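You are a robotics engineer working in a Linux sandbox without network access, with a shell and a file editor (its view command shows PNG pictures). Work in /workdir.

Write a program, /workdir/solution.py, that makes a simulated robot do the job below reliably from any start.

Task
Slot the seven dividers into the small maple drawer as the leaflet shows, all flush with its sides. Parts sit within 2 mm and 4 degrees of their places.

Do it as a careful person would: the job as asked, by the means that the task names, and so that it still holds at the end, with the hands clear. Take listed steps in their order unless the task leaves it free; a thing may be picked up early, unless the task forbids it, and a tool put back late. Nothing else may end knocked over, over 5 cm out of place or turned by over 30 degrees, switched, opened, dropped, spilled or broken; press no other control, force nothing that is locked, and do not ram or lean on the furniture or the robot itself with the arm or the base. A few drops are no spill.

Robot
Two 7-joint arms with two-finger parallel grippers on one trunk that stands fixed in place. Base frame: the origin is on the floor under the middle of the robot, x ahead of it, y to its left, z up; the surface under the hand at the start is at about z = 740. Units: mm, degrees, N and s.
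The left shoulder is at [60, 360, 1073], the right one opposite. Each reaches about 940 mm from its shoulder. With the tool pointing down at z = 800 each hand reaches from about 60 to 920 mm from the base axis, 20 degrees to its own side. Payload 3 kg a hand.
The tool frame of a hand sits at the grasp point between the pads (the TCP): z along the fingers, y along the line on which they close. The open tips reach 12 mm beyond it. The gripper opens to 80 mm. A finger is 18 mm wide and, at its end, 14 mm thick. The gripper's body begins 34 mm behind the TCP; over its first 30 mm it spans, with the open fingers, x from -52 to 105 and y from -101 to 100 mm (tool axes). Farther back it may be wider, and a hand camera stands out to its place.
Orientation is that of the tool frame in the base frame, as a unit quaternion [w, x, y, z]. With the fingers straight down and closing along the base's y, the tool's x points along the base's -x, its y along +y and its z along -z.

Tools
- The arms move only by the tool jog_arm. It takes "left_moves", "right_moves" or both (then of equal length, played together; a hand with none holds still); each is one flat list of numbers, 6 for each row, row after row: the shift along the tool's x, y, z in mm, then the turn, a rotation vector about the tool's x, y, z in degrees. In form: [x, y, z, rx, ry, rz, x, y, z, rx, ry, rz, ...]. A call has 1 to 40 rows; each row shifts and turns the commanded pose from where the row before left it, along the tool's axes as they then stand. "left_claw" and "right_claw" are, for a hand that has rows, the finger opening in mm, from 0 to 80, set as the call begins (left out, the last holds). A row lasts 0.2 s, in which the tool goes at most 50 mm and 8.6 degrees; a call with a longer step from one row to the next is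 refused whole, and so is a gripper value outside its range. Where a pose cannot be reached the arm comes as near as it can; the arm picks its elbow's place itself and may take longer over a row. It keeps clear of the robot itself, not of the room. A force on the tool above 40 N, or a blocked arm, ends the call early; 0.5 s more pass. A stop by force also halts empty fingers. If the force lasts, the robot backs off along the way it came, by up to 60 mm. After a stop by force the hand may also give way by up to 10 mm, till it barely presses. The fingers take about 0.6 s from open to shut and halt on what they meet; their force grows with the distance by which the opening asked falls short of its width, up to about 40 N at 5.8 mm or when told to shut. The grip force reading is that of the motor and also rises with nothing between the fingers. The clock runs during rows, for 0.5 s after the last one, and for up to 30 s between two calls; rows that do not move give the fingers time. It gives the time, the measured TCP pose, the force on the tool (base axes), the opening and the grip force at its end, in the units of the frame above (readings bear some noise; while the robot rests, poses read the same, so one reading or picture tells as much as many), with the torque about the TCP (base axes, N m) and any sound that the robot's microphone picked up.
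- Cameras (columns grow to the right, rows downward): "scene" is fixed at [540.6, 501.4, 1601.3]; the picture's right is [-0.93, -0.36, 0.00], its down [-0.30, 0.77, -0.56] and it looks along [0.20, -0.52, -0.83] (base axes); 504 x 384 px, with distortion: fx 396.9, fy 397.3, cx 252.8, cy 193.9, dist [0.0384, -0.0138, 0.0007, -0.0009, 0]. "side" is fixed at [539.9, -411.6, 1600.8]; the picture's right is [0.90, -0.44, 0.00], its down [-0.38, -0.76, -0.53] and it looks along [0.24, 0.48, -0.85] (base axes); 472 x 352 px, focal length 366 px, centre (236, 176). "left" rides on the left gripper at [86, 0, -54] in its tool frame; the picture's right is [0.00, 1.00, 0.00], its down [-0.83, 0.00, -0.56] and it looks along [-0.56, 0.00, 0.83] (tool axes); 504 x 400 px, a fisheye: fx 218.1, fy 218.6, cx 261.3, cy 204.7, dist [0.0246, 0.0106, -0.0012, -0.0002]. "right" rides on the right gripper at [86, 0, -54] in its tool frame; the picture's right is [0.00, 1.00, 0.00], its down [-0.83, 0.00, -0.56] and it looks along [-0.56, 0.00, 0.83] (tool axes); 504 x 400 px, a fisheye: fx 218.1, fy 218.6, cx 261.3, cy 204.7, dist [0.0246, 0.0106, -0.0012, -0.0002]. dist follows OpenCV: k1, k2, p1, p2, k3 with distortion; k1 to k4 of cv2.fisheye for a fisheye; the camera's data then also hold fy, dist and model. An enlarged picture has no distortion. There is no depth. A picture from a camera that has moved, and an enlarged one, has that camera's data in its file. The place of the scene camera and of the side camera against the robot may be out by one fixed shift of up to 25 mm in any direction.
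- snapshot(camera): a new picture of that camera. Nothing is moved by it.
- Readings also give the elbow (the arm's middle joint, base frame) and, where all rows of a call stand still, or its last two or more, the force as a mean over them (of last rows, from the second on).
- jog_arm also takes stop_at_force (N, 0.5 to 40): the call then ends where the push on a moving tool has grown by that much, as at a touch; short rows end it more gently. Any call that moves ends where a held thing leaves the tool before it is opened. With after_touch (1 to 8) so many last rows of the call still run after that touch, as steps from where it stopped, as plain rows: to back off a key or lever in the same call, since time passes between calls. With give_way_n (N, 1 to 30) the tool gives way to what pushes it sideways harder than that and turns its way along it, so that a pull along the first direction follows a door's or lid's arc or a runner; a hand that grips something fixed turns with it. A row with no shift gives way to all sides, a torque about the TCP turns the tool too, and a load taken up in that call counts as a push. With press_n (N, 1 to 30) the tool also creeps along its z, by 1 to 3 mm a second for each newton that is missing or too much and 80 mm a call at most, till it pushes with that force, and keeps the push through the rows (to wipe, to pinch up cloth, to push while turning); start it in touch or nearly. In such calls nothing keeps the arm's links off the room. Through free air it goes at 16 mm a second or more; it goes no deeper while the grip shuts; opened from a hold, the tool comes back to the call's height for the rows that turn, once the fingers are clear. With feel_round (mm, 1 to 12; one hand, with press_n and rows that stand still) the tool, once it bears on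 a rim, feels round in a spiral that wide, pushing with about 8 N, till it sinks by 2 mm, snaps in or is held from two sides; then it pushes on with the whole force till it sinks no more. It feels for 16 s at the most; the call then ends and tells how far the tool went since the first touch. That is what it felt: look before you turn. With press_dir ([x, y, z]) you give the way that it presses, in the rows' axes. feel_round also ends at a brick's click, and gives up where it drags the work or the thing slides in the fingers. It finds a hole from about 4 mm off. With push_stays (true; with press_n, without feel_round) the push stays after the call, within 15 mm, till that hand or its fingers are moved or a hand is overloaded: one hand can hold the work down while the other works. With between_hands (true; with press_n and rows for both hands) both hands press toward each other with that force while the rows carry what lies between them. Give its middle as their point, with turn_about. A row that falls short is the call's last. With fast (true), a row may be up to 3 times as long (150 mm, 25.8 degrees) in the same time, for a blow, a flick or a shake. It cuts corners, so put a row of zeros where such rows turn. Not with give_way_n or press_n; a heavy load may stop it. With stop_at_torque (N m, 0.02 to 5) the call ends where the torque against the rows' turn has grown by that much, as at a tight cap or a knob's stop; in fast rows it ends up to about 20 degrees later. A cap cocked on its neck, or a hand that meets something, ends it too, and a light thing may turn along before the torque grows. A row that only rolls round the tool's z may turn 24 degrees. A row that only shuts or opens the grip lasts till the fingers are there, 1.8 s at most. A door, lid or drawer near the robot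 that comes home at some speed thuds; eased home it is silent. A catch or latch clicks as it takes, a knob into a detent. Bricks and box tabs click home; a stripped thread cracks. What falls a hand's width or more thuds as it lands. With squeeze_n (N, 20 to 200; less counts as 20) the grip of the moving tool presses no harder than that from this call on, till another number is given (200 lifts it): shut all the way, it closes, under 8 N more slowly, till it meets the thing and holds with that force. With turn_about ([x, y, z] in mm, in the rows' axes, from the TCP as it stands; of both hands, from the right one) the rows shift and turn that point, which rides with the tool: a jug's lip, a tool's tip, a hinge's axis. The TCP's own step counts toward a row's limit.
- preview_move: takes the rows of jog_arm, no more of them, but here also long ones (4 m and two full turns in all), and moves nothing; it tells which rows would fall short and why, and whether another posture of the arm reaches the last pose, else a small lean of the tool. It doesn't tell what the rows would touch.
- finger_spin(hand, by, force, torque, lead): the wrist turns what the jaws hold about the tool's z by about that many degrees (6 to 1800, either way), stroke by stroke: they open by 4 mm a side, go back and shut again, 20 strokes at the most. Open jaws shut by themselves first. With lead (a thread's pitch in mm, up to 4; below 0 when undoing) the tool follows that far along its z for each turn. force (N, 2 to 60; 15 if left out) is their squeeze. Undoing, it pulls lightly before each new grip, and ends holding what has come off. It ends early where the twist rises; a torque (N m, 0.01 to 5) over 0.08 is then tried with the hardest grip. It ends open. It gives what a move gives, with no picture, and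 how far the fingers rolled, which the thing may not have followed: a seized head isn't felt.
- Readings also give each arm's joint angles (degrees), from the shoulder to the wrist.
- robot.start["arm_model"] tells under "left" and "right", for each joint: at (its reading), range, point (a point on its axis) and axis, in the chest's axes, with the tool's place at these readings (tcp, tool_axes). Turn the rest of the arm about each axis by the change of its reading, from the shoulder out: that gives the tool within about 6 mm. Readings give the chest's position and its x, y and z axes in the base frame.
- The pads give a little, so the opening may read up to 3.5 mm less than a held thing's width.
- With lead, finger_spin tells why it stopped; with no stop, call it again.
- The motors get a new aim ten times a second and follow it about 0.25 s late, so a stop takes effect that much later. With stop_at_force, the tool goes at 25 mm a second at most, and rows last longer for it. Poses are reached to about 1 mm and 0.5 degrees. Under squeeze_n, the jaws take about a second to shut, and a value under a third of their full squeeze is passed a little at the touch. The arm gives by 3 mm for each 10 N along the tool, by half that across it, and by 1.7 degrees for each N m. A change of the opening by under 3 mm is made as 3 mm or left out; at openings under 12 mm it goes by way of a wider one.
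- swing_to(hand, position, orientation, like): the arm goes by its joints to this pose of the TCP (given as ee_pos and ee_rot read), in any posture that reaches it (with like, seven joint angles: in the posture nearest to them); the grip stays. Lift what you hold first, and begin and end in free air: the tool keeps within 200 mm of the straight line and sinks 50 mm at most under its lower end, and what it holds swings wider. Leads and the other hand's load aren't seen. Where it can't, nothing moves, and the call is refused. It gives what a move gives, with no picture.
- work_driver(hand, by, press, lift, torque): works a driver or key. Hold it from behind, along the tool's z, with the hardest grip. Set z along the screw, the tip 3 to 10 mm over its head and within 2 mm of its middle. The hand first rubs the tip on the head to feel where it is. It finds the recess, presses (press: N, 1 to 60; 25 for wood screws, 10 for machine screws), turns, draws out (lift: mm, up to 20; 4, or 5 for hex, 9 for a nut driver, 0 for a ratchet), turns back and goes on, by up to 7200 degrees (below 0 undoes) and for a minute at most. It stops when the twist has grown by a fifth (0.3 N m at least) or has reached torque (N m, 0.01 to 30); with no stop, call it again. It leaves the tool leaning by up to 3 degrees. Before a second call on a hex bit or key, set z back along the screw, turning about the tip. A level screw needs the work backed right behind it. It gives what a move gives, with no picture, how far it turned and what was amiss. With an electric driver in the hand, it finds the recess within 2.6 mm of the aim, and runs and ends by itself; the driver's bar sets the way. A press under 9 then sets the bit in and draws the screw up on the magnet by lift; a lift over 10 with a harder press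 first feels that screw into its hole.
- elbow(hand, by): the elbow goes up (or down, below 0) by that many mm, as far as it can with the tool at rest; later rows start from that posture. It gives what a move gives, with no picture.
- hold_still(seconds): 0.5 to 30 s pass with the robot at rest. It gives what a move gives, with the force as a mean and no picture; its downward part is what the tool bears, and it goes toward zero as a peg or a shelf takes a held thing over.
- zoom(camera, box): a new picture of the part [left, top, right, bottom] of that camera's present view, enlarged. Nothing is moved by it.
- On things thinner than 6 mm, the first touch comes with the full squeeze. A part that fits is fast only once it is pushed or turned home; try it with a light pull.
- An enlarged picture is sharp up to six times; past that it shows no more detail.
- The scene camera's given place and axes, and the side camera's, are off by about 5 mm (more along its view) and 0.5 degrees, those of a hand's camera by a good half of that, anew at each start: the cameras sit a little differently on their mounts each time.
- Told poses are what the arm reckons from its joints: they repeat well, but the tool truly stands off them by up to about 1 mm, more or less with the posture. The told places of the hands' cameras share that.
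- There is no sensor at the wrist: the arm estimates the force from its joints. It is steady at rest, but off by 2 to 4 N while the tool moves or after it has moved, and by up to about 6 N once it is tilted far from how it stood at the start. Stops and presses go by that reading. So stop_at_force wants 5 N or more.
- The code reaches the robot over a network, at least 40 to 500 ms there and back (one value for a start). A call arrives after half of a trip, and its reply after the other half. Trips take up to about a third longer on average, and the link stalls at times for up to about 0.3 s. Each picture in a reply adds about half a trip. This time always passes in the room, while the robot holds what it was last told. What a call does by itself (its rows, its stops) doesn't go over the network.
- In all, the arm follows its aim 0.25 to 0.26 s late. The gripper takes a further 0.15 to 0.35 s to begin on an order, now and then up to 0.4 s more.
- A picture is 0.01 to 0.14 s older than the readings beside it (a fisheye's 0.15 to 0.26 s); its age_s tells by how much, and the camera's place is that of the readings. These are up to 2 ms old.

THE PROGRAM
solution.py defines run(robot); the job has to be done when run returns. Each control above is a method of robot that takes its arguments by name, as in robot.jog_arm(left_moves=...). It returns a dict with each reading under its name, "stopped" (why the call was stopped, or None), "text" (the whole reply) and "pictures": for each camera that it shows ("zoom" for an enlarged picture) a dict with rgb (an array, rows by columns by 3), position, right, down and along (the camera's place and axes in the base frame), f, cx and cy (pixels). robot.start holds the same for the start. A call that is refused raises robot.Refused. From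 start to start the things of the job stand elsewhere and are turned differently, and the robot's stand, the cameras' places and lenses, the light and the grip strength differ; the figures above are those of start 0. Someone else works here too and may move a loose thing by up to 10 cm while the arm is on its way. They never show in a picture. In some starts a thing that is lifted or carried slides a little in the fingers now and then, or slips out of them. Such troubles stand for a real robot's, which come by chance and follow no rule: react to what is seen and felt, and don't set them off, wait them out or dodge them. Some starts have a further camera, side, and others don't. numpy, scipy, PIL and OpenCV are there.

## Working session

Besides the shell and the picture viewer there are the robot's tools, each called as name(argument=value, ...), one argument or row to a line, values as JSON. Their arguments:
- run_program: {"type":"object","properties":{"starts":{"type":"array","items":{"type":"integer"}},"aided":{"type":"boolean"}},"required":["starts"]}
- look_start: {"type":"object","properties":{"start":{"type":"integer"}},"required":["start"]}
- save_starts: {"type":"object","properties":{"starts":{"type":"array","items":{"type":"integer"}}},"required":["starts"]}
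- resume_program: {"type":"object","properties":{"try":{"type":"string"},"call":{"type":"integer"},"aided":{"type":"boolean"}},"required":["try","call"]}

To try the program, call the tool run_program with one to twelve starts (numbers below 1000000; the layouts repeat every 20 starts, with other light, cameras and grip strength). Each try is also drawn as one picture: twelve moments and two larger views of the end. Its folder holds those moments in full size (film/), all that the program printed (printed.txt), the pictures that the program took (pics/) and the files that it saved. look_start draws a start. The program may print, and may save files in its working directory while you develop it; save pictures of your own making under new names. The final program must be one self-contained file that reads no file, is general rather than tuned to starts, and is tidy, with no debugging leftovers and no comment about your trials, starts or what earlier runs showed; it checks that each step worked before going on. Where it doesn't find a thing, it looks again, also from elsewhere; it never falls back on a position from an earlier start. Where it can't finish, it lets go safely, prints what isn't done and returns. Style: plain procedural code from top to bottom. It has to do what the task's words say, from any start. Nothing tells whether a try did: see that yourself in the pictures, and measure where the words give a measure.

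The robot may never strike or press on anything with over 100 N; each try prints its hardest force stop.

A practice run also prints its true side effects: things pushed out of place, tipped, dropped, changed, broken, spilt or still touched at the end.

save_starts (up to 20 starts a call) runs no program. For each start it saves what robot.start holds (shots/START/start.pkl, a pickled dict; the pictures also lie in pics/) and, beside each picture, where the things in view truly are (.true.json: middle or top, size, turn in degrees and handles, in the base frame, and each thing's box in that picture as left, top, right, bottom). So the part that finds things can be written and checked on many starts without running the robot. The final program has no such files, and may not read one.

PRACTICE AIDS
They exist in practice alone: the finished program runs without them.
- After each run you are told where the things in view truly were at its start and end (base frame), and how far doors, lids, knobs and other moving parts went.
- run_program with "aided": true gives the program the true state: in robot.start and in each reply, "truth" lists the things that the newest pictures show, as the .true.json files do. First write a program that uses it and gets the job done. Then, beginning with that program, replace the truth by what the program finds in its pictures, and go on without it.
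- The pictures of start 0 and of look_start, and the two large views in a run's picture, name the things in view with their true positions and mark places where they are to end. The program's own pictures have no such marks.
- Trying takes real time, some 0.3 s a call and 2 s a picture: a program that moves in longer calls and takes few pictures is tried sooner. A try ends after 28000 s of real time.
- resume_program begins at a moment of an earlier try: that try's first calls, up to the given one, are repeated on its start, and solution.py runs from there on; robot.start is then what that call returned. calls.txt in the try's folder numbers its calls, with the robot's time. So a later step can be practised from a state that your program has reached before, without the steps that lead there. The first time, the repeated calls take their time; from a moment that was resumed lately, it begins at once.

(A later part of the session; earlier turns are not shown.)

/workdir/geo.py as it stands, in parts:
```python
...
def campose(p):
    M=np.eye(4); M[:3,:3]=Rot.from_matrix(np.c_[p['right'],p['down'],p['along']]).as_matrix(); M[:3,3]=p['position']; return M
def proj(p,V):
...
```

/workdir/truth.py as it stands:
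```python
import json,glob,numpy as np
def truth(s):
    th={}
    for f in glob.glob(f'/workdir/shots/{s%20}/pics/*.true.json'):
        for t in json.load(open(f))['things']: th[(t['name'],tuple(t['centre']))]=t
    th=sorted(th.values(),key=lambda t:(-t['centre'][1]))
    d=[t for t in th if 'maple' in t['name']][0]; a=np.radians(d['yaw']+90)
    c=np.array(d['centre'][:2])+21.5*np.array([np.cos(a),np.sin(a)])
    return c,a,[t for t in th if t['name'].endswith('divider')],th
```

View /workdir/tmp/a.png

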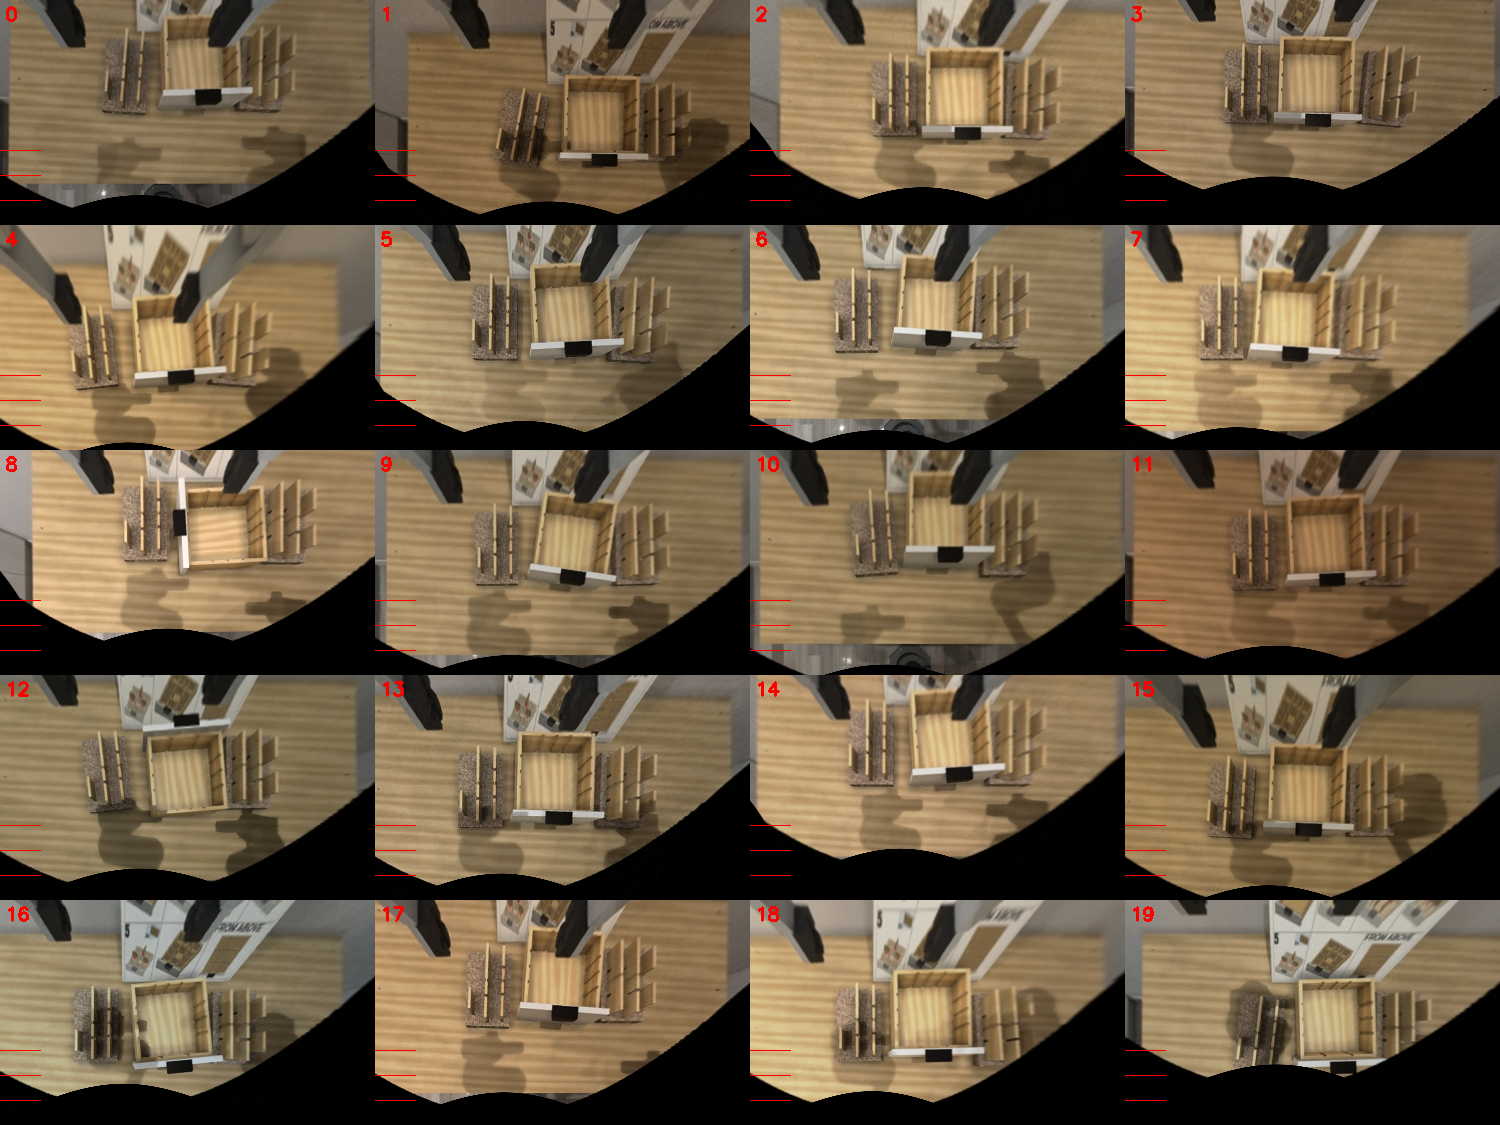

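```bash
mkdir -p /workdir/src; cd /workdir; cat > src/a_geometry.py <<'EOF'
import itertools

import cv2
import numpy as np
from scipy.spatial.transform import Rotation

HANDS = ("left", "right")
HEIGHT = 55.0
LONG_Y, CROSS_X = 45.0, 51.0
HALF_LENGTH = {"cross up": 117.5, "cross down": 117.5, "long": 123.5, "short": 35.25}
RIM_OVER_TABLE, RACK_OVER_TABLE = 64.0, 61.0


# ---------------------------------------------------------------- frames

def frame(shift=(0, 0, 0), turn=(0, 0, 0)):
    pose = np.eye(4)
    pose[:3, :3] = Rotation.from_rotvec(turn, degrees=True).as_matrix()
    pose[:3, 3] = shift
    return pose


def level(shift, yaw=0.0):
    return frame(shift, (0, 0, yaw))


def twist(pose):
    return np.r_[pose[:3, 3], Rotation.from_matrix(pose[:3, :3]).as_rotvec(degrees=True)]


def inverse(pose):
    return np.linalg.inv(pose)


def carry(pose, points):
    return np.asarray(points, float) @ pose[:3, :3].T + pose[:3, 3]


def heading(pose):
    return float(np.degrees(np.arctan2(pose[1, 0], pose[0, 0])))


def wrap(angle):
    return (angle + 180.0) % 360.0 - 180.0


DOWN = frame(turn=(0, 180, 0))


# ---------------------------------------------------------------- shapes

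def solid(add, cut=()):
    """A shape made of boxes less boxes: points along its edges, their directions, and its boxes."""
    add, cut = (np.array(b, float).reshape(-1, 3, 2) for b in (add, cut))
    grid = [np.unique(np.concatenate([add, cut])[:, k]) for k in range(3)]
    cells = np.stack(np.meshgrid(*[(g[1:] + g[:-1]) / 2 for g in grid], indexing="ij"), -1)[..., None, :]
    inside = [((cells > b[:, :, 0]) & (cells < b[:, :, 1])).all(-1).any(-1) for b in (add, cut)]
    full = inside[0] & ~inside[1]
    points, ways, convex = [], [], []
    for k in range(3):
        a, b = (k + 1) % 3, (k + 2) % 3
        q = np.pad(full, 1).transpose(a, b, k).astype(int)
        four = q[1:, 1:], q[:-1, 1:], q[1:, :-1], q[:-1, :-1]
        crease = sum(c << n for n, c in enumerate(four)) * (sum(four) % 2)
        for i, j in zip(*np.nonzero(crease.any(-1))):
            breaks = np.nonzero(np.diff(crease[i, j]))[0]
            for first, last in zip(breaks[:-1], breaks[1:]):
                length = grid[k][last] - grid[k][first]
                if crease[i, j, first + 1] and length > 3.5:
                    count = max(1, int(length / (2.6 if length < 20 else 5.0)))
                    along = np.zeros((count, 3))
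                    along[:, a], along[:, b] = grid[a][i], grid[b][j]
                    along[:, k] = np.linspace(grid[k][first], grid[k][last], count + 2)[1:-1]
                    points += list(along)
                    ways += [np.eye(3)[k]] * count
                    convex += [sum(four)[i, j, first + 1] == 1] * count
    boxes = []
    for corner in np.argwhere(full):
        if full[tuple(corner)]:
            span = [slice(c, c + 1) for c in corner]
            for k in (2, 1, 0):
                while span[k].stop < full.shape[k]:
                    wider = span[:k] + [slice(span[k].start, span[k].stop + 1)] + span[k + 1:]
                    if not full[tuple(wider)].all():
                        break
                    span = wider
            full[tuple(span)] = False
            boxes.append([[g[s.start], g[s.stop]] for g, s in zip(grid, span)])
    return {"points": np.array(points), "ways": np.array(ways), "convex": np.array(convex), "boxes": np.array(boxes)}


def drawer_shape():
    """Origin in the middle of the rim, x toward the back."""
    deep, gap = [-HEIGHT, 0], 4.85
    add = [[[-132, 132], [-126, 126], [-RIM_OVER_TABLE, 0]],
           [[-151.3, -132], [-139.3, 139.3], [-RIM_OVER_TABLE, 18.2]],
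           [[-175, -136], [-40, 40], [18.2, 20]]]
    cut = [[[-120, 120], [-114, 114], deep], [[0, 124], [-gap, gap], deep]]
    cut += [[[x - gap, x + gap], [-118, 118], deep] for x in (-CROSS_X, 0, CROSS_X)]
    cut += [[[-124, 124], [y - gap, y + gap], deep] for y in (-LONG_Y, LONG_Y)]
    return solid(add, cut)


def divider_shape(kind):
    """Origin in the middle of the top edge, x along it; a long one has its upper slot toward -x."""
    half, deep, gap = HALF_LENGTH[kind], [-HEIGHT, 0], 4.85
    upper, lower = [-28, 0], [-HEIGHT, 28 - HEIGHT]
    slots = {"cross up": [(-LONG_Y, upper), (LONG_Y, upper)], "cross down": [(-LONG_Y, lower), (LONG_Y, lower)],
             "long": [(-CROSS_X, upper), (CROSS_X, lower)], "short": []}[kind]
    cut = [[[x - gap, x + gap], [-4.5, 4.5], z] for x, z in slots]
    if slots:
        cut += [[[-gap, gap], y, deep] for y in ([-4.5, -1.5], [1.5, 4.5])]
    return solid([[[-half, half], [-4.5, 4.5], deep]], cut)


def gripper_boxes(opening):
    h = opening / 2
    fingers = [[[-11, 11], [h, h + 17], [-13, 14]], [[-13, 13], [h + 1, h + 30], [-45, -10]]]
    mirrored = [[x, [-y[1], -y[0]], z] for x, y, z in fingers]
    return np.array(fingers + mirrored + [[[-30, 22], [-105, 105], [-110, -34]]], float)


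SHAPES = {kind: divider_shape(kind) for kind in HALF_LENGTH}
SHAPES["drawer"] = drawer_shape()
SHAPES["board"] = solid([[[-137.5, 137.5], [-82.5, 82.5], [-RACK_OVER_TABLE, 22 - RACK_OVER_TABLE]]])
RACKS = {"left": [("cross up", 0, -55), ("long", 0, 0), ("short", -60, 55)],
         "right": [("cross down", 0, 55), ("long", 0, 0), ("short", -60, -55), ("short", 60, -55)]}

EOF
cat > src/b_vision.py <<'EOF'

# ---------------------------------------------------------------- seeing

def camera_pose(picture):
    pose = np.eye(4)
    pose[:3, :3] = Rotation.from_matrix(np.c_[picture["right"], picture["down"], picture["along"]]).as_matrix()
    pose[:3, 3] = picture["position"]
    return pose


def project(picture, points):
    """Pixels of points given in the camera's axes."""
    x, y, z = points[..., 0], points[..., 1], points[..., 2]
    if picture.get("model") == "fisheye":
        k, r = picture["dist"], np.hypot(x, y) + 1e-9
        angle = np.arctan2(r, z)
        scale = angle * np.polyval([k[3], k[2], k[1], k[0], 1], angle ** 2) / r
        scale = np.where(angle < 1.08, scale, 1e3)
    else:
        scale = 1 / np.maximum(z, 1e-3)
    return np.stack([picture["cx"] + picture["f"] * x * scale,
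                     picture["cy"] + picture.get("fy", picture["f"]) * y * scale], -1)


def hidden(points, eye, boxes):
    ray = eye - points
    ray = np.where(abs(ray) < 1e-9, 1e-9, ray)[:, None]
    a = (boxes[None, :, :, 0] + 0.1 - points[:, None]) / ray
    b = (boxes[None, :, :, 1] - 0.1 - points[:, None]) / ray
    enter, leave = np.minimum(a, b).max(-1), np.maximum(a, b).min(-1)
    return ((leave > np.maximum(enter, 0)) & (enter < 1)).any(-1)


def in_sight(view, points, things):
    """Which points (base frame) lie in the picture with nothing known before them."""
    pixels = project(view, carry(inverse(view["eye"]), points))
    rows, columns = view["rgb"].shape[:2]
    seen = (pixels > 5).all(1) & (pixels < [columns - 6, rows - 6]).all(1)
    screens = [(view["tool"], gripper_boxes(view["opening"]))] + [(t["pose"], SHAPES[t["kind"]]["boxes"]) for t in things]
    for pose, boxes in screens:
        back = inverse(pose)
        seen[seen] = ~hidden(carry(back, points[seen]), carry(back, view["eye"][:3, 3]), boxes)
    return seen


def nearest_edges(view, pixels, normals, reach):
    """For each pixel the offset of the best edge along its normal, and that edge's contrast."""
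    if "smooth" not in view:
        view["smooth"] = cv2.GaussianBlur(view["rgb"].astype(np.float32), (0, 0), 0.6)
    steps = np.arange(-np.ceil(reach.max()) - 1, np.ceil(reach.max()) + 1.1, 0.5)
    tangents = normals[:, ::-1] * [1, -1]
    spots = (pixels[:, None, None] + steps[:, None, None] * normals[:, None, None]
             + np.arange(-2, 3)[:, None] * tangents[:, None, None]).astype(np.float32)
    flat = spots.reshape(len(pixels), -1, 2)
    profile = cv2.remap(view["smooth"], flat[..., 0], flat[..., 1], cv2.INTER_CUBIC).reshape(*spots.shape[:3], 3).mean(2)
    slope = np.linalg.norm(profile[:, 2:] - profile[:, :-2], axis=-1)
    steps, middle = steps[2:-2], slope[:, 1:-1]
    peak = (middle >= slope[:, 2:]) & (middle > slope[:, :-2]) & (abs(steps) <= reach[:, None])
    best = (np.sqrt(middle) * peak * np.exp(-0.5 * (steps / reach[:, None]) ** 2)).argmax(1)
    rows = np.arange(len(pixels))
    a, b, c = slope[rows, best], slope[rows, best + 1], slope[rows, best + 2]
    offset = steps[best] + np.clip(0.25 * (a - c) / np.minimum(a - 2 * b + c, -1e-6), -0.25, 0.25)
    return offset, peak[rows, best] * b / (profile[rows, best + 2].mean(-1) + 25)


def motion_jacobian(points):
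    """How points move with a small shift (mm) and turn (degrees) of their frame."""
    turn = np.cross(np.eye(3)[None], points[:, None]).transpose(0, 2, 1) * np.pi / 180
    return np.concatenate([np.broadcast_to(np.eye(3), turn.shape), turn], -1)


def edge_equations(view, thing, chosen, reach_mm):
    """Offsets (px) from the thing's drawn edges to those in the picture, and how thing and camera change them."""
    shape = SHAPES[thing["kind"]]
    points = shape["points"][chosen]
    into = inverse(view["eye"]) @ thing["pose"]
    local = carry(into, points)
    pixels = project(view, local)
    lens = np.stack([project(view, local + 0.01 * e) - pixels for e in np.eye(3)], -1) * 100
    tangents = np.einsum("nij,nj->ni", lens, shape["ways"][chosen] @ into[:3, :3].T)
    normals = tangents[:, ::-1] * [-1, 1] / (np.linalg.norm(tangents, axis=1, keepdims=True) + 1e-9)
    gain = np.einsum("ni,nij->nj", normals, lens)
    scale = np.linalg.norm(gain, axis=1)
    reach = np.clip(reach_mm * scale, 1.5, 25)
    offset, contrast = nearest_edges(view, pixels, normals, reach)
    by_thing = np.einsum("nj,njk->nk", gain @ into[:3, :3], motion_jacobian(points))
    by_camera = -np.einsum("nj,njk->nk", gain, motion_jacobian(local))
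    noise = np.hypot(0.25, 0.12 * scale) * np.where(shape["convex"][chosen], 1, 2)
    width = np.maximum(1.5 * noise, reach / 3.5)
    weight = np.clip(contrast / 0.12, 0, 1) ** 2 / (1 + (offset / width) ** 2) ** 2 / noise ** 2
    found = (contrast > 0.045) & (abs(offset) < np.maximum(0.7, 0.5 * scale))
    return offset, weight, by_thing, by_camera, found


def fit(views, things, spreads, reaches, shifts=()):
    """Move things until their edges lie on those in the views.

    spreads holds, for the first things, six standard deviations each; the others only block the sight.
    shifts holds pairs (views, spread) of cameras that may move together.
    Each moved thing gets "match", the share of its edges that were found, and "seen", their number.
    """
    count = len(spreads)
    spread = np.concatenate([np.array(s, float) for s in spreads] + [np.array(s, float) for _, s in shifts])
    total = np.zeros(len(spread))
    for step, reach_mm in enumerate(reaches):
        if step % 3 == 0:
            sights = [(view, n, np.nonzero(in_sight(view, carry(t["pose"], SHAPES[t["kind"]]["points"]), things))[0])
                      for view in views for n, t in enumerate(things[:count])]
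        normal, pull = np.diag(spread ** -2), -total * spread ** -2
        tally = np.zeros((count, 2))
        for view, n, chosen in sights:
            if len(chosen):
                offset, weight, by_thing, by_camera, found = edge_equations(view, things[n], chosen, reach_mm)
                rows = np.zeros((len(chosen), len(spread)))
                rows[:, 6 * n:6 * n + 6] = by_thing
                for m, (group, _) in enumerate(shifts, count):
                    if any(view is v for v in group):
                        rows[:, 6 * m:6 * m + 6] = by_camera
                normal += 0.25 * rows.T @ (rows * weight[:, None])
                pull += 0.25 * rows.T @ (offset * weight)
                tally[n] += found.sum(), len(found)
        change = np.linalg.solve(normal, pull)
        total += change
        moves = [frame(c[:3], c[3:]) for c in change.reshape(-1, 6)]
        for thing, move in zip(things[:count], moves):
            thing["pose"] = thing["pose"] @ move
        for (group, _), move in zip(shifts, moves[count:]):
            for view in group:
                view["eye"] = view["eye"] @ move
    doubt = np.sqrt(np.diag(np.linalg.inv(normal))).reshape(-1, 6)
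    for thing, (found, seen), d in zip(things, tally, doubt):
        thing.update(match=found / max(seen, 1), seen=int(seen), doubt=d)
    return total.reshape(-1, 6)


def edge_map(views, middle, radius, z, cell):
    """The edges on a level plane as seen from above, each as a vector of twice its angle."""
    span = np.arange(-int(radius / cell), int(radius / cell) + 1) * cell
    spots = np.stack(np.meshgrid(middle[0] + span, middle[1] + span, [z], indexing="ij"), -1)[:, :, 0]
    total, count = 0, 0
    for view in views:
        pixels = project(view, carry(inverse(view["eye"]), spots)).astype(np.float32)
        rows, columns = view["rgb"].shape[:2]
        valid = ((pixels > 3).all(-1) & (pixels < [columns - 4, rows - 4]).all(-1)).astype(np.uint8)
        valid = cv2.erode(valid, np.ones((5, 5), np.uint8))
        gray = np.log(cv2.GaussianBlur(view["rgb"].astype(np.float32).mean(2), (0, 0), 0.6) + 20)
        flat = cv2.remap(gray, pixels[..., 0], pixels[..., 1], cv2.INTER_LINEAR)
        gx, gy = cv2.Sobel(flat, cv2.CV_32F, 0, 1) / 8, cv2.Sobel(flat, cv2.CV_32F, 1, 0) / 8
        power = gx * gx + gy * gy + 0.05 ** 2
        total = total + np.dstack([gx * gx - gy * gy, 2 * gx * gy]) * (valid / power)[..., None]
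        count = count + valid
    return (total / np.maximum(count, 1)[..., None]).astype(np.float32)


def candidates(views, layers, middle, radius, yaws, cell, how_many):
    """The best level poses of a pattern of edges. layers holds (z, points, directions) for each of its planes."""
    half = int(max(np.linalg.norm(points[:, :2], axis=1).max() for _, points, _ in layers) / cell) + 2
    maps = [edge_map(views, middle, (int(radius / cell) + half + 0.5) * cell, z, cell) for z, _, _ in layers]
    found = []
    for yaw in yaws:
        turn, score = level((0, 0, 0), yaw), 0
        for edges, (_, points, ways) in zip(maps, layers):
            spots, ways = carry(turn, points)[:, :2] / cell + half, carry(turn, ways)
            doubled = np.c_[ways[:, 1] ** 2 - ways[:, 0] ** 2, -2 * ways[:, 0] * ways[:, 1]]
            pattern = np.zeros((2 * half + 1, 2 * half + 1, 2), np.float32)
            for corner in itertools.product((0, 1), repeat=2):
                near = np.floor(spots).astype(int) + corner
                np.add.at(pattern, tuple(near.T), doubled * (1 - abs(spots - near)).prod(1, keepdims=True))
            score = score + cv2.matchTemplate(edges, pattern, cv2.TM_CCORR)
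        peaks = np.argwhere(score >= cv2.dilate(score, np.ones((5, 5), np.uint8)))
        for i, j in peaks[np.argsort(-score[tuple(peaks.T)])[:how_many]]:
            found.append((score[i, j], middle[0] + (i - len(score) // 2) * cell, middle[1] + (j - len(score) // 2) * cell, yaw))
    best = []
    for score, x, y, yaw in sorted(found, reverse=True):
        if len(best) < how_many and all(np.hypot(x - a, y - b) > 6 or abs(wrap(yaw - c)) > 5 for a, b, c in best):
            best.append((x, y, yaw))
    return best


def layers_of(parts, z):
    """The level upper edges of parts, given as (kind, pose in a common frame that stands at height z)."""
    planes = {}
    for kind, pose in parts:
        shape = SHAPES[kind]
        for top in {"drawer": (0, 18.2), "board": (22 - RACK_OVER_TABLE,)}.get(kind, (0,)):
            on = (shape["points"][:, 2] == top) & (shape["ways"][:, 2] == 0)
            planes.setdefault(top, []).append((carry(pose, shape["points"][on]), shape["ways"][on] @ pose[:3, :3].T))
    return [(z + top, *(np.concatenate(a) for a in zip(*pieces))) for top, pieces in planes.items()]

EOF
cat > t_detect.py <<'EOF'
exec(open('src/a_geometry.py').read()); exec(open('src/b_vision.py').read())
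import pickle,time,sys
from truth import truth
for s in range(20):
    st=pickle.load(open(f'shots/{s}/start.pkl','rb')); views=[]
    for h in HANDS:
        p=dict(st['pictures'][h]); q=st[h+'_ee_rot']; tool=np.eye(4); tool[:3,:3]=Rotation.from_quat(q[1:]+q[:1]).as_matrix(); tool[:3,3]=st[h+'_ee_pos']
        p.update(eye=camera_pose(p),tool=tool,opening=80); views.append(p)
    c,a,dv,th=truth(s); t=time.time()
    C=candidates(views,layers_of([('drawer',np.eye(4))],804),(700,50),300,np.arange(-180,180,2.5),3,6)
    out=[]
    for x,y,yaw in C:
        d={'kind':'drawer','pose':level((x,y,804),yaw)}; vs=[dict(v) for v in views]
        fit(vs,[d],[[10,10,3,.2,.2,3]],[6,5,4,3,2,2],[([v],[2,2,2,.3,.3,.3]) for v in vs])
        out.append((round(d['match'],2),np.round(d['pose'][:2,3]-c).tolist(),round(wrap(heading(d['pose'])-np.degrees(a)))))
    print(s,round(time.time()-t,1),out[:5])
    for side in HANDS:
        tb=[t for t in dv if 'long' in t['name']][side=='right']
        parts=[('board',np.eye(4))]+[(k,level((x,y,0))) for k,x,y in RACKS[side]]
        C=candidates(views,layers_of(parts,801),(700,50),480,np.arange(-30,31,2.5),3,3); out=[]
        for x,y,yaw in C:
            th_=[{'kind':k,'pose':level((x,y,801),yaw)@P} for k,P in parts]; vs=[dict(v) for v in views]
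            fit(vs,th_,[[4,4,1,.2,.2,2]]*len(parts),[5,4,3,3,2,2],[([v],[2,2,2,.3,.3,.3]) for v in vs])
            out.append(([round(float(t['match']),2) for t in th_],np.round(np.array([x,y])-tb['centre'][:2]).tolist(),float(yaw-tb['yaw'])))
        print('    ',side,out[:2])
EOF
python3 t_detect.py 2>&1 | sed 's/np.float64//g'
```

```text
0 2.4 [((0.74), [-2.0, -2.0], 0), ((0.4), [-10.0, -9.0], 89), ((0.39), [5.0, -1.0], 91), ((0.39), [5.0, -8.0], -90), ((0.35), [-12.0, -1.0], 88)]
     left [([0.52, 0.77, 0.68, 0.63], [-7.0, -7.0], -1.0), ([0.35, 0.7, 0.53, 0.26], [-1.0, -457.0], 1.5)]
     right [([0.65, 0.57, 0.72, 0.61, 0.6], [-5.0, -1.0], -0.5), ([0.54, 0.69, 0.65, 0.69, 0.69], [-5.0, -10.0], -0.5)]
1 2.7 [((0.83), [0.0, -0.0], 0), ((0.52), [0.0, -12.0], 0), ((0.66), [0.0, -0.0], -180), ((0.47), [-6.0, -6.0], 90), ((0.52), [7.0, -6.0], 90)]
     left [([0.64, 0.81, 0.85, 0.85], [-1.0, 1.0], 0.0), ([0.53, 0.67, 0.68, 0.46], [11.0, -470.0], 10.0)]
     right [([0.52, 0.85, 0.82, 0.83, 0.89], [0.0, 2.0], 0.0), ([0.5, 0.37, 0.71, 0.61, 0.56], [0.0, 56.0], 0.0)]
2 2.5 [((0.65), [-0.0, 2.0], 0), ((0.46), [-0.0, -6.0], -1), ((0.44), [5.0, -2.0], 90), ((0.41), [5.0, -1.0], -90), ((0.36), [-7.0, -1.0], -90)]
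     left [([0.59, 0.6, 0.61, 0.69], [-4.0, -6.0], 0.0), ([0.54, 0.6, 0.58, 0.63], [-1.0, 3.0], 0.0)]
     right [([0.68, 0.78, 0.72, 0.75, 0.7], [-3.0, -1.0], -0.5), ([0.52, 0.49, 0.56, 0.53, 0.57], [6.0, 440.0], 2.0)]
3 2.7 [((0.76), [3.0, -0.0], -1), ((0.45), [-3.0, -8.0], -90), ((0.48), [7.0, -8.0], -91), ((0.4), [5.0, -6.0], -3), ((0.46), [-16.0, -4.0], -1)]
     left [([0.57, 0.71, 0.81, 0.9], [2.0, -5.0], -1.5), ([0.86, 0.39, 0.84, 0.62], [-7.0, -536.0], -4.0)]
     right [([0.92, 0.85, 0.82, 0.82, 0.75], [0.0, -4.0], 0.0), ([0.57, 0.67, 0.61, 0.46, 0.45], [-30.0, -1.0], 0.0)]
4 2.6 [((0.53), [-0.0, -1.0], -1), ((0.33), [-5.0, -12.0], -89), ((0.31), [-10.0, -7.0], -4), ((0.25), [-6.0, 6.0], 3), ((0.34), [-15.0, -7.0], 89)]
     left [([0.6, 0.51, 0.61, 0.71], [-7.0, -5.0], -1.0), ([0.38, 0.52, 0.54, 0.3], [5.0, -494.0], -11.0)]
     right [([0.53, 0.61, 0.55, 0.62, 0.67], [-3.0, -1.0], 0.0), ([0.64, 0.26, 0.59, 0.53, 0.46], [-12.0, 542.0], 10.0)]
5 2.4 [((0.75), [0.0, -0.0], 0), ((0.45), [4.0, -5.0], -90), ((0.45), [4.0, 2.0], 90), ((0.39), [-8.0, 1.0], 90), ((0.39), [-8.0, -5.0], -90)]
     left [([0.54, 0.53, 0.62, 0.62], [3.0, 0.0], 1.0), ([0.35, 0.4, 0.42, 0.63], [0.0, -3.0], -6.5)]
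     right [([0.57, 0.56, 0.67, 0.61, 0.57], [0.0, 4.0], 0.5), ([0.43, 0.71, 0.75, 0.46, 0.34], [9.0, 469.0], 3.0)]
6 2.5 [((0.7), [-1.0, -2.0], 0), ((0.41), [-1.0, -7.0], 90), ((0.42), [-14.0, -3.0], 90), ((0.35), [-7.0, -6.0], -4), ((0.4), [-6.0, 5.0], 3)]
     left [([0.7, 0.79, 0.78, 0.75], [-3.0, -2.0], -1.0), ([0.52, 0.65, 0.56, 0.4], [6.0, -485.0], -1.0)]
     right [([0.74, 0.75, 0.73, 0.84, 0.88], [-3.0, -1.0], 0.0), ([0.72, 0.35, 0.78, 0.61, 0.59], [-21.0, 536.0], 0.0)]
7 2.5 [((0.56), [0.0, -1.0], 0), ((0.36), [-14.0, -5.0], 89), ((0.3), [-4.0, 5.0], 4), ((0.37), [-3.0, -6.0], 4), ((0.29), [-7.0, -8.0], -3)]
     left [([0.51, 0.79, 0.7, 0.58], [-10.0, -2.0], 0.0), ([0.49, 0.7, 0.68, 0.62], [2.0, -2.0], 0.0)]
     right [([0.69, 0.64, 0.69, 0.59, 0.55], [-8.0, 0.0], 0.5), ([0.37, 0.71, 0.77, 0.33, 0.2], [-8.0, 474.0], 3.0)]
8 2.6 [((0.59), [-5.0, 0.0], -1), ((0.43), [-2.0, -6.0], 89), ((0.3), [-16.0, -0.0], -5), ((0.34), [-14.0, -3.0], 90), ((0.35), [-7.0, -4.0], -180)]
     left [([0.67, 0.42, 0.68, 0.74], [-23.0, -522.0], 0.0), ([0.36, 0.62, 0.69, 0.23], [-23.0, -468.0], 0.0)]
     right [([0.7, 0.78, 0.68, 0.7, 0.68], [-9.0, 0.0], 0.0), ([0.37, 0.38, 0.67, 0.61, 0.65], [-9.0, 54.0], 0.0)]
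9 2.5 [((0.63), [-0.0, -3.0], 0), ((0.3), [-6.0, -8.0], -4), ((0.39), [-14.0, -3.0], 90), ((0.41), [3.0, -9.0], 90), ((0.35), [-19.0, 2.0], 0)]
     left [([0.41, 0.63, 0.54, 0.6], [-2.0, -8.0], 0.0), ([0.66, 0.4, 0.71, 0.57], [-2.0, -539.0], 2.5)]
     right [([0.66, 0.77, 0.71, 0.69, 0.87], [-2.0, 0.0], 0.5), ([0.31, 0.38, 0.53, 0.44, 0.88], [1.0, 6.0], -4.5)]
10 2.6 [((0.75), [2.0, -2.0], 0), ((0.48), [3.0, -7.0], 90), ((0.58), [4.0, -2.0], 179), ((0.38), [-2.0, -6.0], -90), ((0.36), [-7.0, -9.0], 88)]
     left [([0.59, 0.72, 0.68, 0.7], [0.0, -4.0], -1.5), ([0.48, 0.65, 0.62, 0.45], [-6.0, -442.0], -4.0)]
     right [([0.56, 0.61, 0.65, 0.57, 0.56], [2.0, 0.0], 0.0), ([0.42, 0.7, 0.63, 0.3, 0.29], [11.0, 438.0], 2.5)]
11 2.5 [((0.74), [1.0, -1.0], 0), ((0.38), [-6.0, -11.0], -3), ((0.36), [1.0, -2.0], 89), ((0.45), [2.0, -6.0], -90), ((0.56), [-3.0, -1.0], 180)]
     left [([0.59, 0.6, 0.59, 0.62], [-1.0, -8.0], 1.5), ([0.36, 0.6, 0.55, 0.3], [11.0, -449.0], -1.0)]
     right [([0.68, 0.75, 0.77, 0.84, 0.72], [-1.0, -2.0], 0.0), ([0.37, 0.32, 0.39, 0.54, 0.45], [-4.0, 4.0], 5.0)]
12 2.5 [((0.71), [1.0, -2.0], 0), ((0.53), [0.0, -2.0], -179), ((0.48), [-9.0, -4.0], -180), ((0.49), [-9.0, -3.0], 0), ((0.41), [-5.0, 2.0], -90)]
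     left [([0.43, 0.66, 0.69, 0.38], [3.0, -482.0], -6.0), ([0.56, 0.59, 0.65, 0.65], [0.0, -11.0], -1.0)]
     right [([0.55, 0.74, 0.66, 0.72, 0.7], [-4.0, -1.0], 0.0), ([0.4, 0.38, 0.69, 0.57, 0.66], [2.0, 53.0], 0.0)]
13 2.5 [((0.69), [1.0, -1.0], 0), ((0.59), [-1.0, -6.0], -1), ((0.33), [-1.0, -13.0], -4), ((0.32), [-3.0, 3.0], 3), ((0.46), [-4.0, -8.0], 89)]
     left [([0.58, 0.76, 0.59, 0.71], [-2.0, -12.0], 0.0), ([0.73, 0.49, 0.9, 0.62], [1.0, -534.0], -2.5)]
     right [([0.75, 0.82, 0.9, 0.83, 0.88], [-2.0, -4.0], -0.5), ([0.52, 0.61, 0.62, 0.47, 0.52], [-5.0, 464.0], 2.0)]
14 2.5 [((0.52), [-3.0, -2.0], 0), ((0.35), [-8.0, -10.0], -4), ((0.29), [-11.0, -3.0], 89), ((0.27), [-16.0, -5.0], -91), ((0.32), [3.0, -2.0], -91)]
     left [([0.51, 0.56, 0.53, 0.53], [-8.0, -14.0], 0.0), ([0.33, 0.74, 0.64, 0.37], [-5.0, -470.0], 0.0)]
     right [([0.69, 0.69, 0.74, 0.69, 0.73], [-2.0, -2.0], 0.0), ([0.41, 0.38, 0.42, 0.65, 0.46], [-5.0, 4.0], 5.0)]
15 2.7 [((0.78), [1.0, -1.0], 0), ((0.39), [-2.0, -4.0], -2), ((0.59), [-4.0, -2.0], 180), ((0.48), [2.0, -7.0], 90), ((0.42), [-11.0, -8.0], 90)]
     left [([0.72, 0.81, 0.77, 0.79], [1.0, 2.0], 1.5), ([0.41, 0.62, 0.5, 0.45], [-2.0, -4.0], 4.0)]
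     right [([0.71, 0.83, 0.79, 0.77, 0.75], [2.0, 0.0], 0.0), ([0.73, 0.36, 0.79, 0.55, 0.54], [-4.0, 531.0], -2.5)]
16 2.7 [((0.77), [-1.0, -1.0], 0), ((0.61), [-1.0, -1.0], 180), ((0.39), [-8.0, -8.0], -91), ((0.43), [-11.0, -9.0], 89), ((0.37), [-22.0, -4.0], -1)]
     left [([0.49, 0.76, 0.83, 0.84], [-3.0, -2.0], 0.0), ([0.57, 0.54, 0.77, 0.53], [-6.0, -527.0], 0.0)]
     right [([0.59, 0.85, 0.8, 0.83, 0.75], [-3.0, -1.0], 0.0), ([0.52, 0.59, 0.54, 0.59, 0.59], [-30.0, -1.0], 0.0)]
17 2.4 [((0.72), [-0.0, -1.0], 0), ((0.31), [-6.0, -7.0], -4), ((0.32), [-14.0, -6.0], 90), ((0.43), [3.0, -7.0], 89), ((0.34), [-3.0, -6.0], 91)]
     left [([0.61, 0.67, 0.65, 0.7], [-1.0, 0.0], -0.5), ([0.28, 0.67, 0.64, 0.41], [14.0, -453.0], 2.0)]
     right [([0.61, 0.59, 0.58, 0.65, 0.66], [-3.0, -1.0], 0.0), ([0.46, 0.43, 0.4, 0.35, 0.38], [0.0, 65.0], -5.0)]
18 2.6 [((0.78), [1.0, -1.0], 0), ((0.59), [-1.0, -1.0], 179), ((0.4), [-4.0, -6.0], 90), ((0.27), [-5.0, 6.0], 3), ((0.37), [-5.0, -5.0], -91)]
     left [([0.42, 0.8, 0.72, 0.81], [-3.0, -3.0], 0.0), ([0.58, 0.49, 0.74, 0.58], [-18.0, -525.0], 2.5)]
     right [([0.58, 0.83, 0.78, 0.85, 0.73], [1.0, 0.0], -0.5), ([0.35, 0.66, 0.8, 0.29, 0.33], [16.0, 468.0], -3.0)]
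19 2.9 [((0.62), [-4.0, 3.0], 1), ((0.4), [-1.0, -3.0], 91), ((0.33), [-10.0, -6.0], -3), ((0.29), [-4.0, -6.0], -3), ((0.42), [-13.0, 1.0], -180)]
     left [([0.46, 0.62, 0.6, 0.5], [8.0, -467.0], 7.0), ([0.59, 0.55, 0.77, 0.52], [14.0, -521.0], 7.0)]
     right [([0.62, 0.75, 0.76, 0.79, 0.92], [-3.0, 0.0], 0.0), ([0.43, 0.55, 0.53, 0.69, 0.6], [18.0, 0.0], 0.0)]
```

```bash
cd /workdir; cat > src/c_motion.py <<'EOF'

# ---------------------------------------------------------------- the arms and their cameras

SHOULDER = {"left": np.array([60.0, 360.0]), "right": np.array([60.0, -360.0])}
SIDE = {"left": 1, "right": -1}
STILL = [0.0] * 6


def reading(job, hand, name):
    return np.array(job["reply"][f"{hand}_{name}"], float)


def tool_pose(job, hand):
    pose = np.eye(4)
    pose[:3, :3] = Rotation.from_quat(np.roll(reading(job, hand, "ee_rot"), -1)).as_matrix()
    pose[:3, 3] = reading(job, hand, "ee_pos")
    return pose


def stretch(hand, spot):
    return float(np.linalg.norm(np.asarray(spot)[:2] - SHOULDER[hand]))


def within_reach(hand, spot, limit):
    spot = np.array(spot, float)
    spot[:2] = SHOULDER[hand] + (spot[:2] - SHOULDER[hand]) * min(1, limit / stretch(hand, spot))
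    return spot


def bearing(hand, pose):
    x, y = pose[:2, 3] - SHOULDER[hand]
    return float(np.degrees(np.arctan2(y, x)))


def wrist_turn(hand, pose):
    """How far the wrist is turned from the middle of its range with the tool hanging at this pose."""
    return wrap(heading(pose @ DOWN) - bearing(hand, pose) + 45 * SIDE[hand])


def rows_between(hand, start, goal, step):
    """Rows along a straight line that turn the wrist the way its range allows."""
    yaw = wrist_turn(hand, goal) - wrist_turn(hand, start) + bearing(hand, goal) - bearing(hand, start)
    rest = twist(inverse(level((0, 0, 0), yaw) @ start) @ goal)[3:]
    shift = goal[:3, 3] - start[:3, 3]
    need = max(np.linalg.norm(shift) / step, (abs(yaw) + np.linalg.norm(rest)) / 8.0)
    pace = np.ones(max(1, int(np.ceil(need))))
    if need > 2:
        pace = np.r_[0.5, pace[1:], 0.5]
    rows, last = [], start
    for share in np.cumsum(pace) / pace.sum():
        pose = level((0, 0, 0), share * yaw) @ start @ frame(turn=share * rest)
        pose[:3, 3] = start[:3, 3] + share * shift
        rows.append(twist(inverse(last) @ pose).tolist())
        last = pose
    return rows


def jog(job, hand, rows, claw=None, **options):
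    """Play rows on one hand; returns why it was stopped, or None."""
    for first in range(0, len(rows), 40):
        if claw is not None:
            options[f"{hand}_claw"] = float(claw)
        options[f"{hand}_moves"] = [float(v) for row in rows[first:first + 40] for v in row]
        job["reply"] = job["robot"].jog_arm(**options)
        if job["reply"]["stopped"]:
            break
    return job["reply"]["stopped"]


def move(job, hand, *goals, step=40.0, rest=1, **options):
    poses = [tool_pose(job, hand), *goals]
    rows = [row for a, b in zip(poses, poses[1:]) for row in rows_between(hand, a, b, step)]
    return jog(job, hand, rows + [STILL] * rest, **options)


def raised(pose, by):
    return frame((0, 0, by)) @ pose


def take_view(job, hand, box=None):
    """A picture of a hand's camera, or an enlarged part of it, with the corrected place of its eye."""
    if box is None:
        view = dict(job["robot"].snapshot(camera=hand)["pictures"][hand])
    else:
        view = dict(job["robot"].zoom(camera=hand, box=[int(round(v)) for v in box])["pictures"]["zoom"])
    told = camera_pose(view)
    view.update(hand=hand, eye=told @ job["lens_fix"][hand], tool=told @ inverse(job["mount"][hand]),
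                opening=float(reading(job, hand, "grip_width")))
    return view

EOF
cat > src/dev.py <<'EOF'

# ---- development only
import pickle as _pk
_take_view = take_view
_count = [0]
def take_view(job, hand, box=None, name=None):
    v = _take_view(job, hand, box); _count[0] += 1
    _pk.dump(v, open(f"v{_count[0]:03d}{'_'+name if name else ''}.pkl", "wb"))
    return v
np.set_printoptions(precision=2, suppress=True, linewidth=170)
def show(job, hand, tag=''):
    r = job['reply']
    print(f"{tag} t={r['t']} pos {reading(job,hand,'ee_pos')} rot {twist(tool_pose(job,hand)@DOWN)[3:]} F {np.array(r.get(hand+'_mean force', r[hand+'_contact_force']))} T {reading(job,hand,'ft_torque')} w {r[hand+'_grip_width']} g {r[hand+'_grip_force']} stop {r['stopped']}")
def new_job(robot):
    job = {"robot": robot, "reply": robot.start, "lens_fix": {h: np.eye(4) for h in HANDS}}
    job["mount"] = {h: inverse(tool_pose(job, h)) @ camera_pose(robot.start["pictures"][h]) for h in HANDS}
    return job
EOF
cat > src/x1.py <<'EOF'
def run(robot):
    job = new_job(robot)
    T = robot.start['truth']
    d = [t for t in T if 'maple' in t['name']][0]
    drawer = {'kind':'drawer','pose':level((*d['centre'][:2],804), d['yaw']+90)@frame((21.5,0,0))}
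    things=[drawer]
    for t in T:
        if t['name'].endswith('divider'):
            k=t['name'].split()[0]
            if k=='cross': k+=' up' if t['tilt']==0 else ' down'
            things.append({'kind':k,'pose':level((*t['centre'][:2],801),t['yaw'])})
    c=drawer['pose'][:3,3]
    move(job,'right',level((450,-480,1000))@DOWN)
    for h in ('right','left'):
        s=SIDE[h]; views=[]
        for yaw,off,z,tilt in ((0,(0,120*s),1000,0),(-80*s,(0,120*s),930,0),(-160*s,(-40,120*s),930,0),(80*s,(0,120*s),930,0),(0,(-40,120*s),930,-25),(0,(-20,120*s),930,20)):
            move(job,h,level((c[0]+off[0],c[1]+off[1],z),yaw)@frame(turn=(0,tilt,0))@DOWN,rest=2); show(job,h,'cal')
            views.append(take_view(job,h,name='cal'+h))
        tot=fit(views,things,[[5,5,3,.2,.2,2]]+[[3,3,1.5,1,.2,1]]*7,[6,5,4,3,3,2,2,1.5,1,1],[(views,[3,3,3,.3,.3,.3])]+[([v],[.2,.2,.2,.03,.03,.03]) for v in views])
        print(tot,[round(t['match'],2) for t in things],twist(drawer['pose']))
        job['lens_fix'][h]=frame(tot[8,:3],tot[8,3:])
        move(job,h,level((450,480*s,1000))@DOWN)
    h='left'; part=[t for t in things if t['kind']=='cross up'][0]
    grip=level(part['pose'][:3,3],heading(part['pose']))@frame((0,0,-6))@DOWN
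    move(job,h,raised(grip,60),claw=36,rest=2); show(job,h,'above')
    v=take_view(job,h,name='above'); z=take_view(job,h,[150,20,370,240],name='abovez')
    old=part['pose']; fit([v,z],[part]+[t for t in things if t is not part],[[3,3,1,1,.2,1]],[3,2,1.5,1,1]); print('part',twist(inverse(old)@part['pose']),part['match'],part['doubt'])
    grip=level(part['pose'][:3,3],heading(part['pose']))@frame((0,0,-6))@DOWN
    move(job,h,raised(grip,10),grip,step=20); show(job,h,'at'); print(twist(inverse(grip)@tool_pose(job,h)))
    v=take_view(job,h,name='at')
    jog(job,h,[STILL]*6,claw=0); show(job,h,'shut')
    v=take_view(job,h,name='shut')
    move(job,h,raised(tool_pose(job,h),25),step=8); show(job,h,'up')
    move(job,h,raised(tool_pose(job,h),75),rest=2); show(job,h,'up')
    v=take_view(job,h,name='held'); z=take_view(job,h,[150,5,370,225],name='heldz'); z=take_view(job,h,[190,170,330,310],name='heldz2')
    place=drawer['pose']@level((CROSS_X,0,0),-90)
    goal=place@frame((0,0,-6+55+4))@DOWN
    move(job,h,raised(goal,35),goal,rest=2); show(job,h,'hover')
    v=take_view(job,h,name='hover'); z=take_view(job,h,[150,5,370,225],name='hoverz'); z=take_view(job,h,[190,170,330,310],name='hoverz2')
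    move(job,'right',level((c[0]-170,c[1]-130,930),30)@DOWN,rest=2); show(job,'right','obs')
    v=take_view(job,'right',name='obs')
    for e in (-110,0,110):
        u=project(v,carry(inverse(v['eye'])@place,[[e,0,25]]))[0]; take_view(job,'right',[*(u-40),*(u+40)],name='obsz')
    _pk.dump((things,job['lens_fix'],job['mount']),open('state.pkl','wb'))
    move(job,'right',level((450,-480,1000))@DOWN)
    for i in range(8):
        jog(job,h,[[0,0,1,0,0,0]]+[STILL]*2); show(job,h,'down')
    v=take_view(job,h,name='low')
EOF
cat src/a_geometry.py src/b_vision.py src/c_motion.py src/dev.py src/x1.py > solution.py
```

```text
(no output)
```

run_program(
  starts=[19],
  aided=true,
)

```text
start 19: the program ran to its end; ended at 102 s after 58 calls; force stops 0; side effects: div cross1 is still touched; picture: runs/005_start19/film.png
truly, at the start (base frame, mm): small maple drawer middle [603.0, -11.0, 782.0], turned -89.0 degrees; cross divider middle [571.0, 201.0, 773.0], turned -7.0 degrees; long divider middle [578.0, 256.0, 773.0], turned -7.0 degrees; long divider middle [595.0, -265.0, 773.0], turned 0.0 degrees; cross divider middle [595.0, -210.0, 773.0], turned 0.0 degrees; short divider middle [525.0, 318.0, 773.0], turned -7.0 degrees; short divider middle [535.0, -320.0, 773.0], turned 0.0 degrees; short divider middle [655.0, -320.0, 773.0], turned 0.0 degrees; left divider board middle [578.0, 256.0, 751.0], turned -97.0 degrees; right divider board middle [595.0, -265.0, 751.0], turned -90.0 degrees; drawer leaflet middle [873.0, 0.0, 873.0], turned -90.0 degrees
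truly, at the end (base frame, mm): small maple drawer middle [603.0, -10.0, 782.0], turned -89.0 degrees; cross divider middle [677.0, -8.0, 830.0], turned -88.0 degrees; long divider middle [578.0, 256.0, 773.0], turned -7.0 degrees; long divider middle [595.0, -265.0, 773.0], turned 0.0 degrees; cross divider middle [595.0, -210.0, 773.0], turned 0.0 degrees; short divider middle [525.0, 318.0, 773.0], turned -7.0 degrees; short divider middle [535.0, -320.0, 773.0], turned 0.0 degrees; short divider middle [655.0, -320.0, 773.0], turned 0.0 degrees; drawer leaflet middle [873.0, 0.0, 873.0], turned -90.0 degrees; right divider board middle [595.0, -265.0, 751.0], turned -90.0 degrees; left divider board middle [578.0, 256.0, 751.0], turned -97.0 degrees
 0.17]
 [-1.42  0.09  0.46 -0.11  0.39 -0.18]
 [ 0.    0.19 -0.54 -0.01 -0.    0.  ]
 [-0.08 -0.38 -0.03  0.05 -0.02  0.02]
 [ 0.13 -0.06  0.28 -0.02  0.01  0.03]
 [-0.01 -0.01 -0.16  0.01  0.   -0.03]
 [-0.21  0.22  0.03 -0.04 -0.03 -0.  ]
 [ 0.17  0.06  0.43  0.01  0.05 -0.02]] [np.float64(0.33), np.float64(0.39), np.float64(0.4), np.float64(0.48), np.float64(0.48), np.float64(0.33), np.float64(0.22), np.float64(0.44)] [625.23  -9.48 801.74  -0.39   0.08   2.04]
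above t=67.4 pos [573.6 201.6 852.6] rot [ 0.23 -0.23 -6.19] F [ 0.95  1.34 -0.64] T [-0.13  0.06 -0.02] w 35.8 g 0.0 stop None
part [ 0.1  -0.08  0.81 -0.   -0.05 -0.16] 0.34 [0.46 0.09 0.62 0.61 0.19 0.09]
at t=70.3 pos [572.2 201.5 794.3] rot [-0.11  0.23 -6.65] F [ 0.4  0.5 -0.6] T [-0.1   0.13  0.03] w 35.8 g 0.1 stop None
[ 0.11  0.21 -0.38  0.13  0.22  0.19]
shut t=73.1 pos [572.1 201.6 794.2] rot [-0.11  0.23 -6.65] F [-0.11  0.3  -0.73] T [-0.06  0.08  0.03] w 8.9 g 20.9 stop None
up t=75.4 pos [572.  201.4 818.2] rot [-0.11  0.23 -6.65] F [ 0.5 -1.  -1.5] T [ 0.11  0.11 -0.04] w 8.9 g 21.1 stop None
up t=76.9 pos [572.1 202.  893.7] rot [-0.11  0.23 -6.65] F [ 0.78  0.44 -1.59] T [-0.09  0.25  0.04] w 8.9 g 20.9 stop None
hover t=81.8 pos [677.3  -7.6 854.4] rot [ -0.    -0.38 -87.73] F [ 0.56  0.34 -1.61] T [0.02 0.18 0.  ] w 8.9 g 20.6 stop None
obs t=86.1 pos [ 455.1 -140.4  930.7] rot [ 0.12 -0.   30.02] F [0.19 2.29 0.75] T [-0.35 -0.2  -0.18] w 80.0 g 0.0 stop None
down t=91.8 pos [677.2  -7.4 854. ] rot [ -0.13  -0.25 -87.73] F [ 0.12  0.68 -0.48] T [-0.07  0.18  0.  ] w 8.9 g 20.3 stop None
down t=93.2 pos [677.1  -7.3 852.7] rot [ -0.13  -0.25 -87.73] F [ 0.41  0.95 -0.55] T [-0.08  0.18  0.01] w 8.9 g 21.1 stop None
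down t=94.5 pos [677.   -7.3 851.5] rot [ -0.13  -0.25 -87.73] F [ 0.31  0.81 -0.11] T [-0.09  0.18  0.01] w 8.9 g 21.2 stop None
down t=95.9 pos [677.   -7.6 851. ] rot [  0.13  -0.13 -87.73] F [ 0.18 -0.02  1.19] T [ 0.04  0.17 -0.02] w 8.9 g 21.2 stop None
down t=97.2 pos [677.3  -7.9 850.7] rot [  0.13  -0.25 -87.73] F [ 0.31 -0.62  2.35] T [ 0.    0.19 -0.02] w 8.9 g 21.1 stop None
down t=98.5 pos [677.3  -8.  850.7] rot [  0.13  -0.25 -87.73] F [-0.4   0.19  4.98] T [-0.02  0.21 -0.01] w 8.9 g 21.2 stop None
down t=99.9 pos [677.2  -8.  850.6] rot [  0.13  -0.25 -87.73] F [ 0.35 -1.13  5.8 ] T [0.02 0.17 0.01] w 8.9 g 21.0 stop None
down t=101.2 pos [677.2  -8.  850.6] rot [  0.13  -0.38 -87.73] F [ 0.47 -1.47  5.91] T [0.02 0.17 0.02] w 8.9 g 20.4 stop None
```

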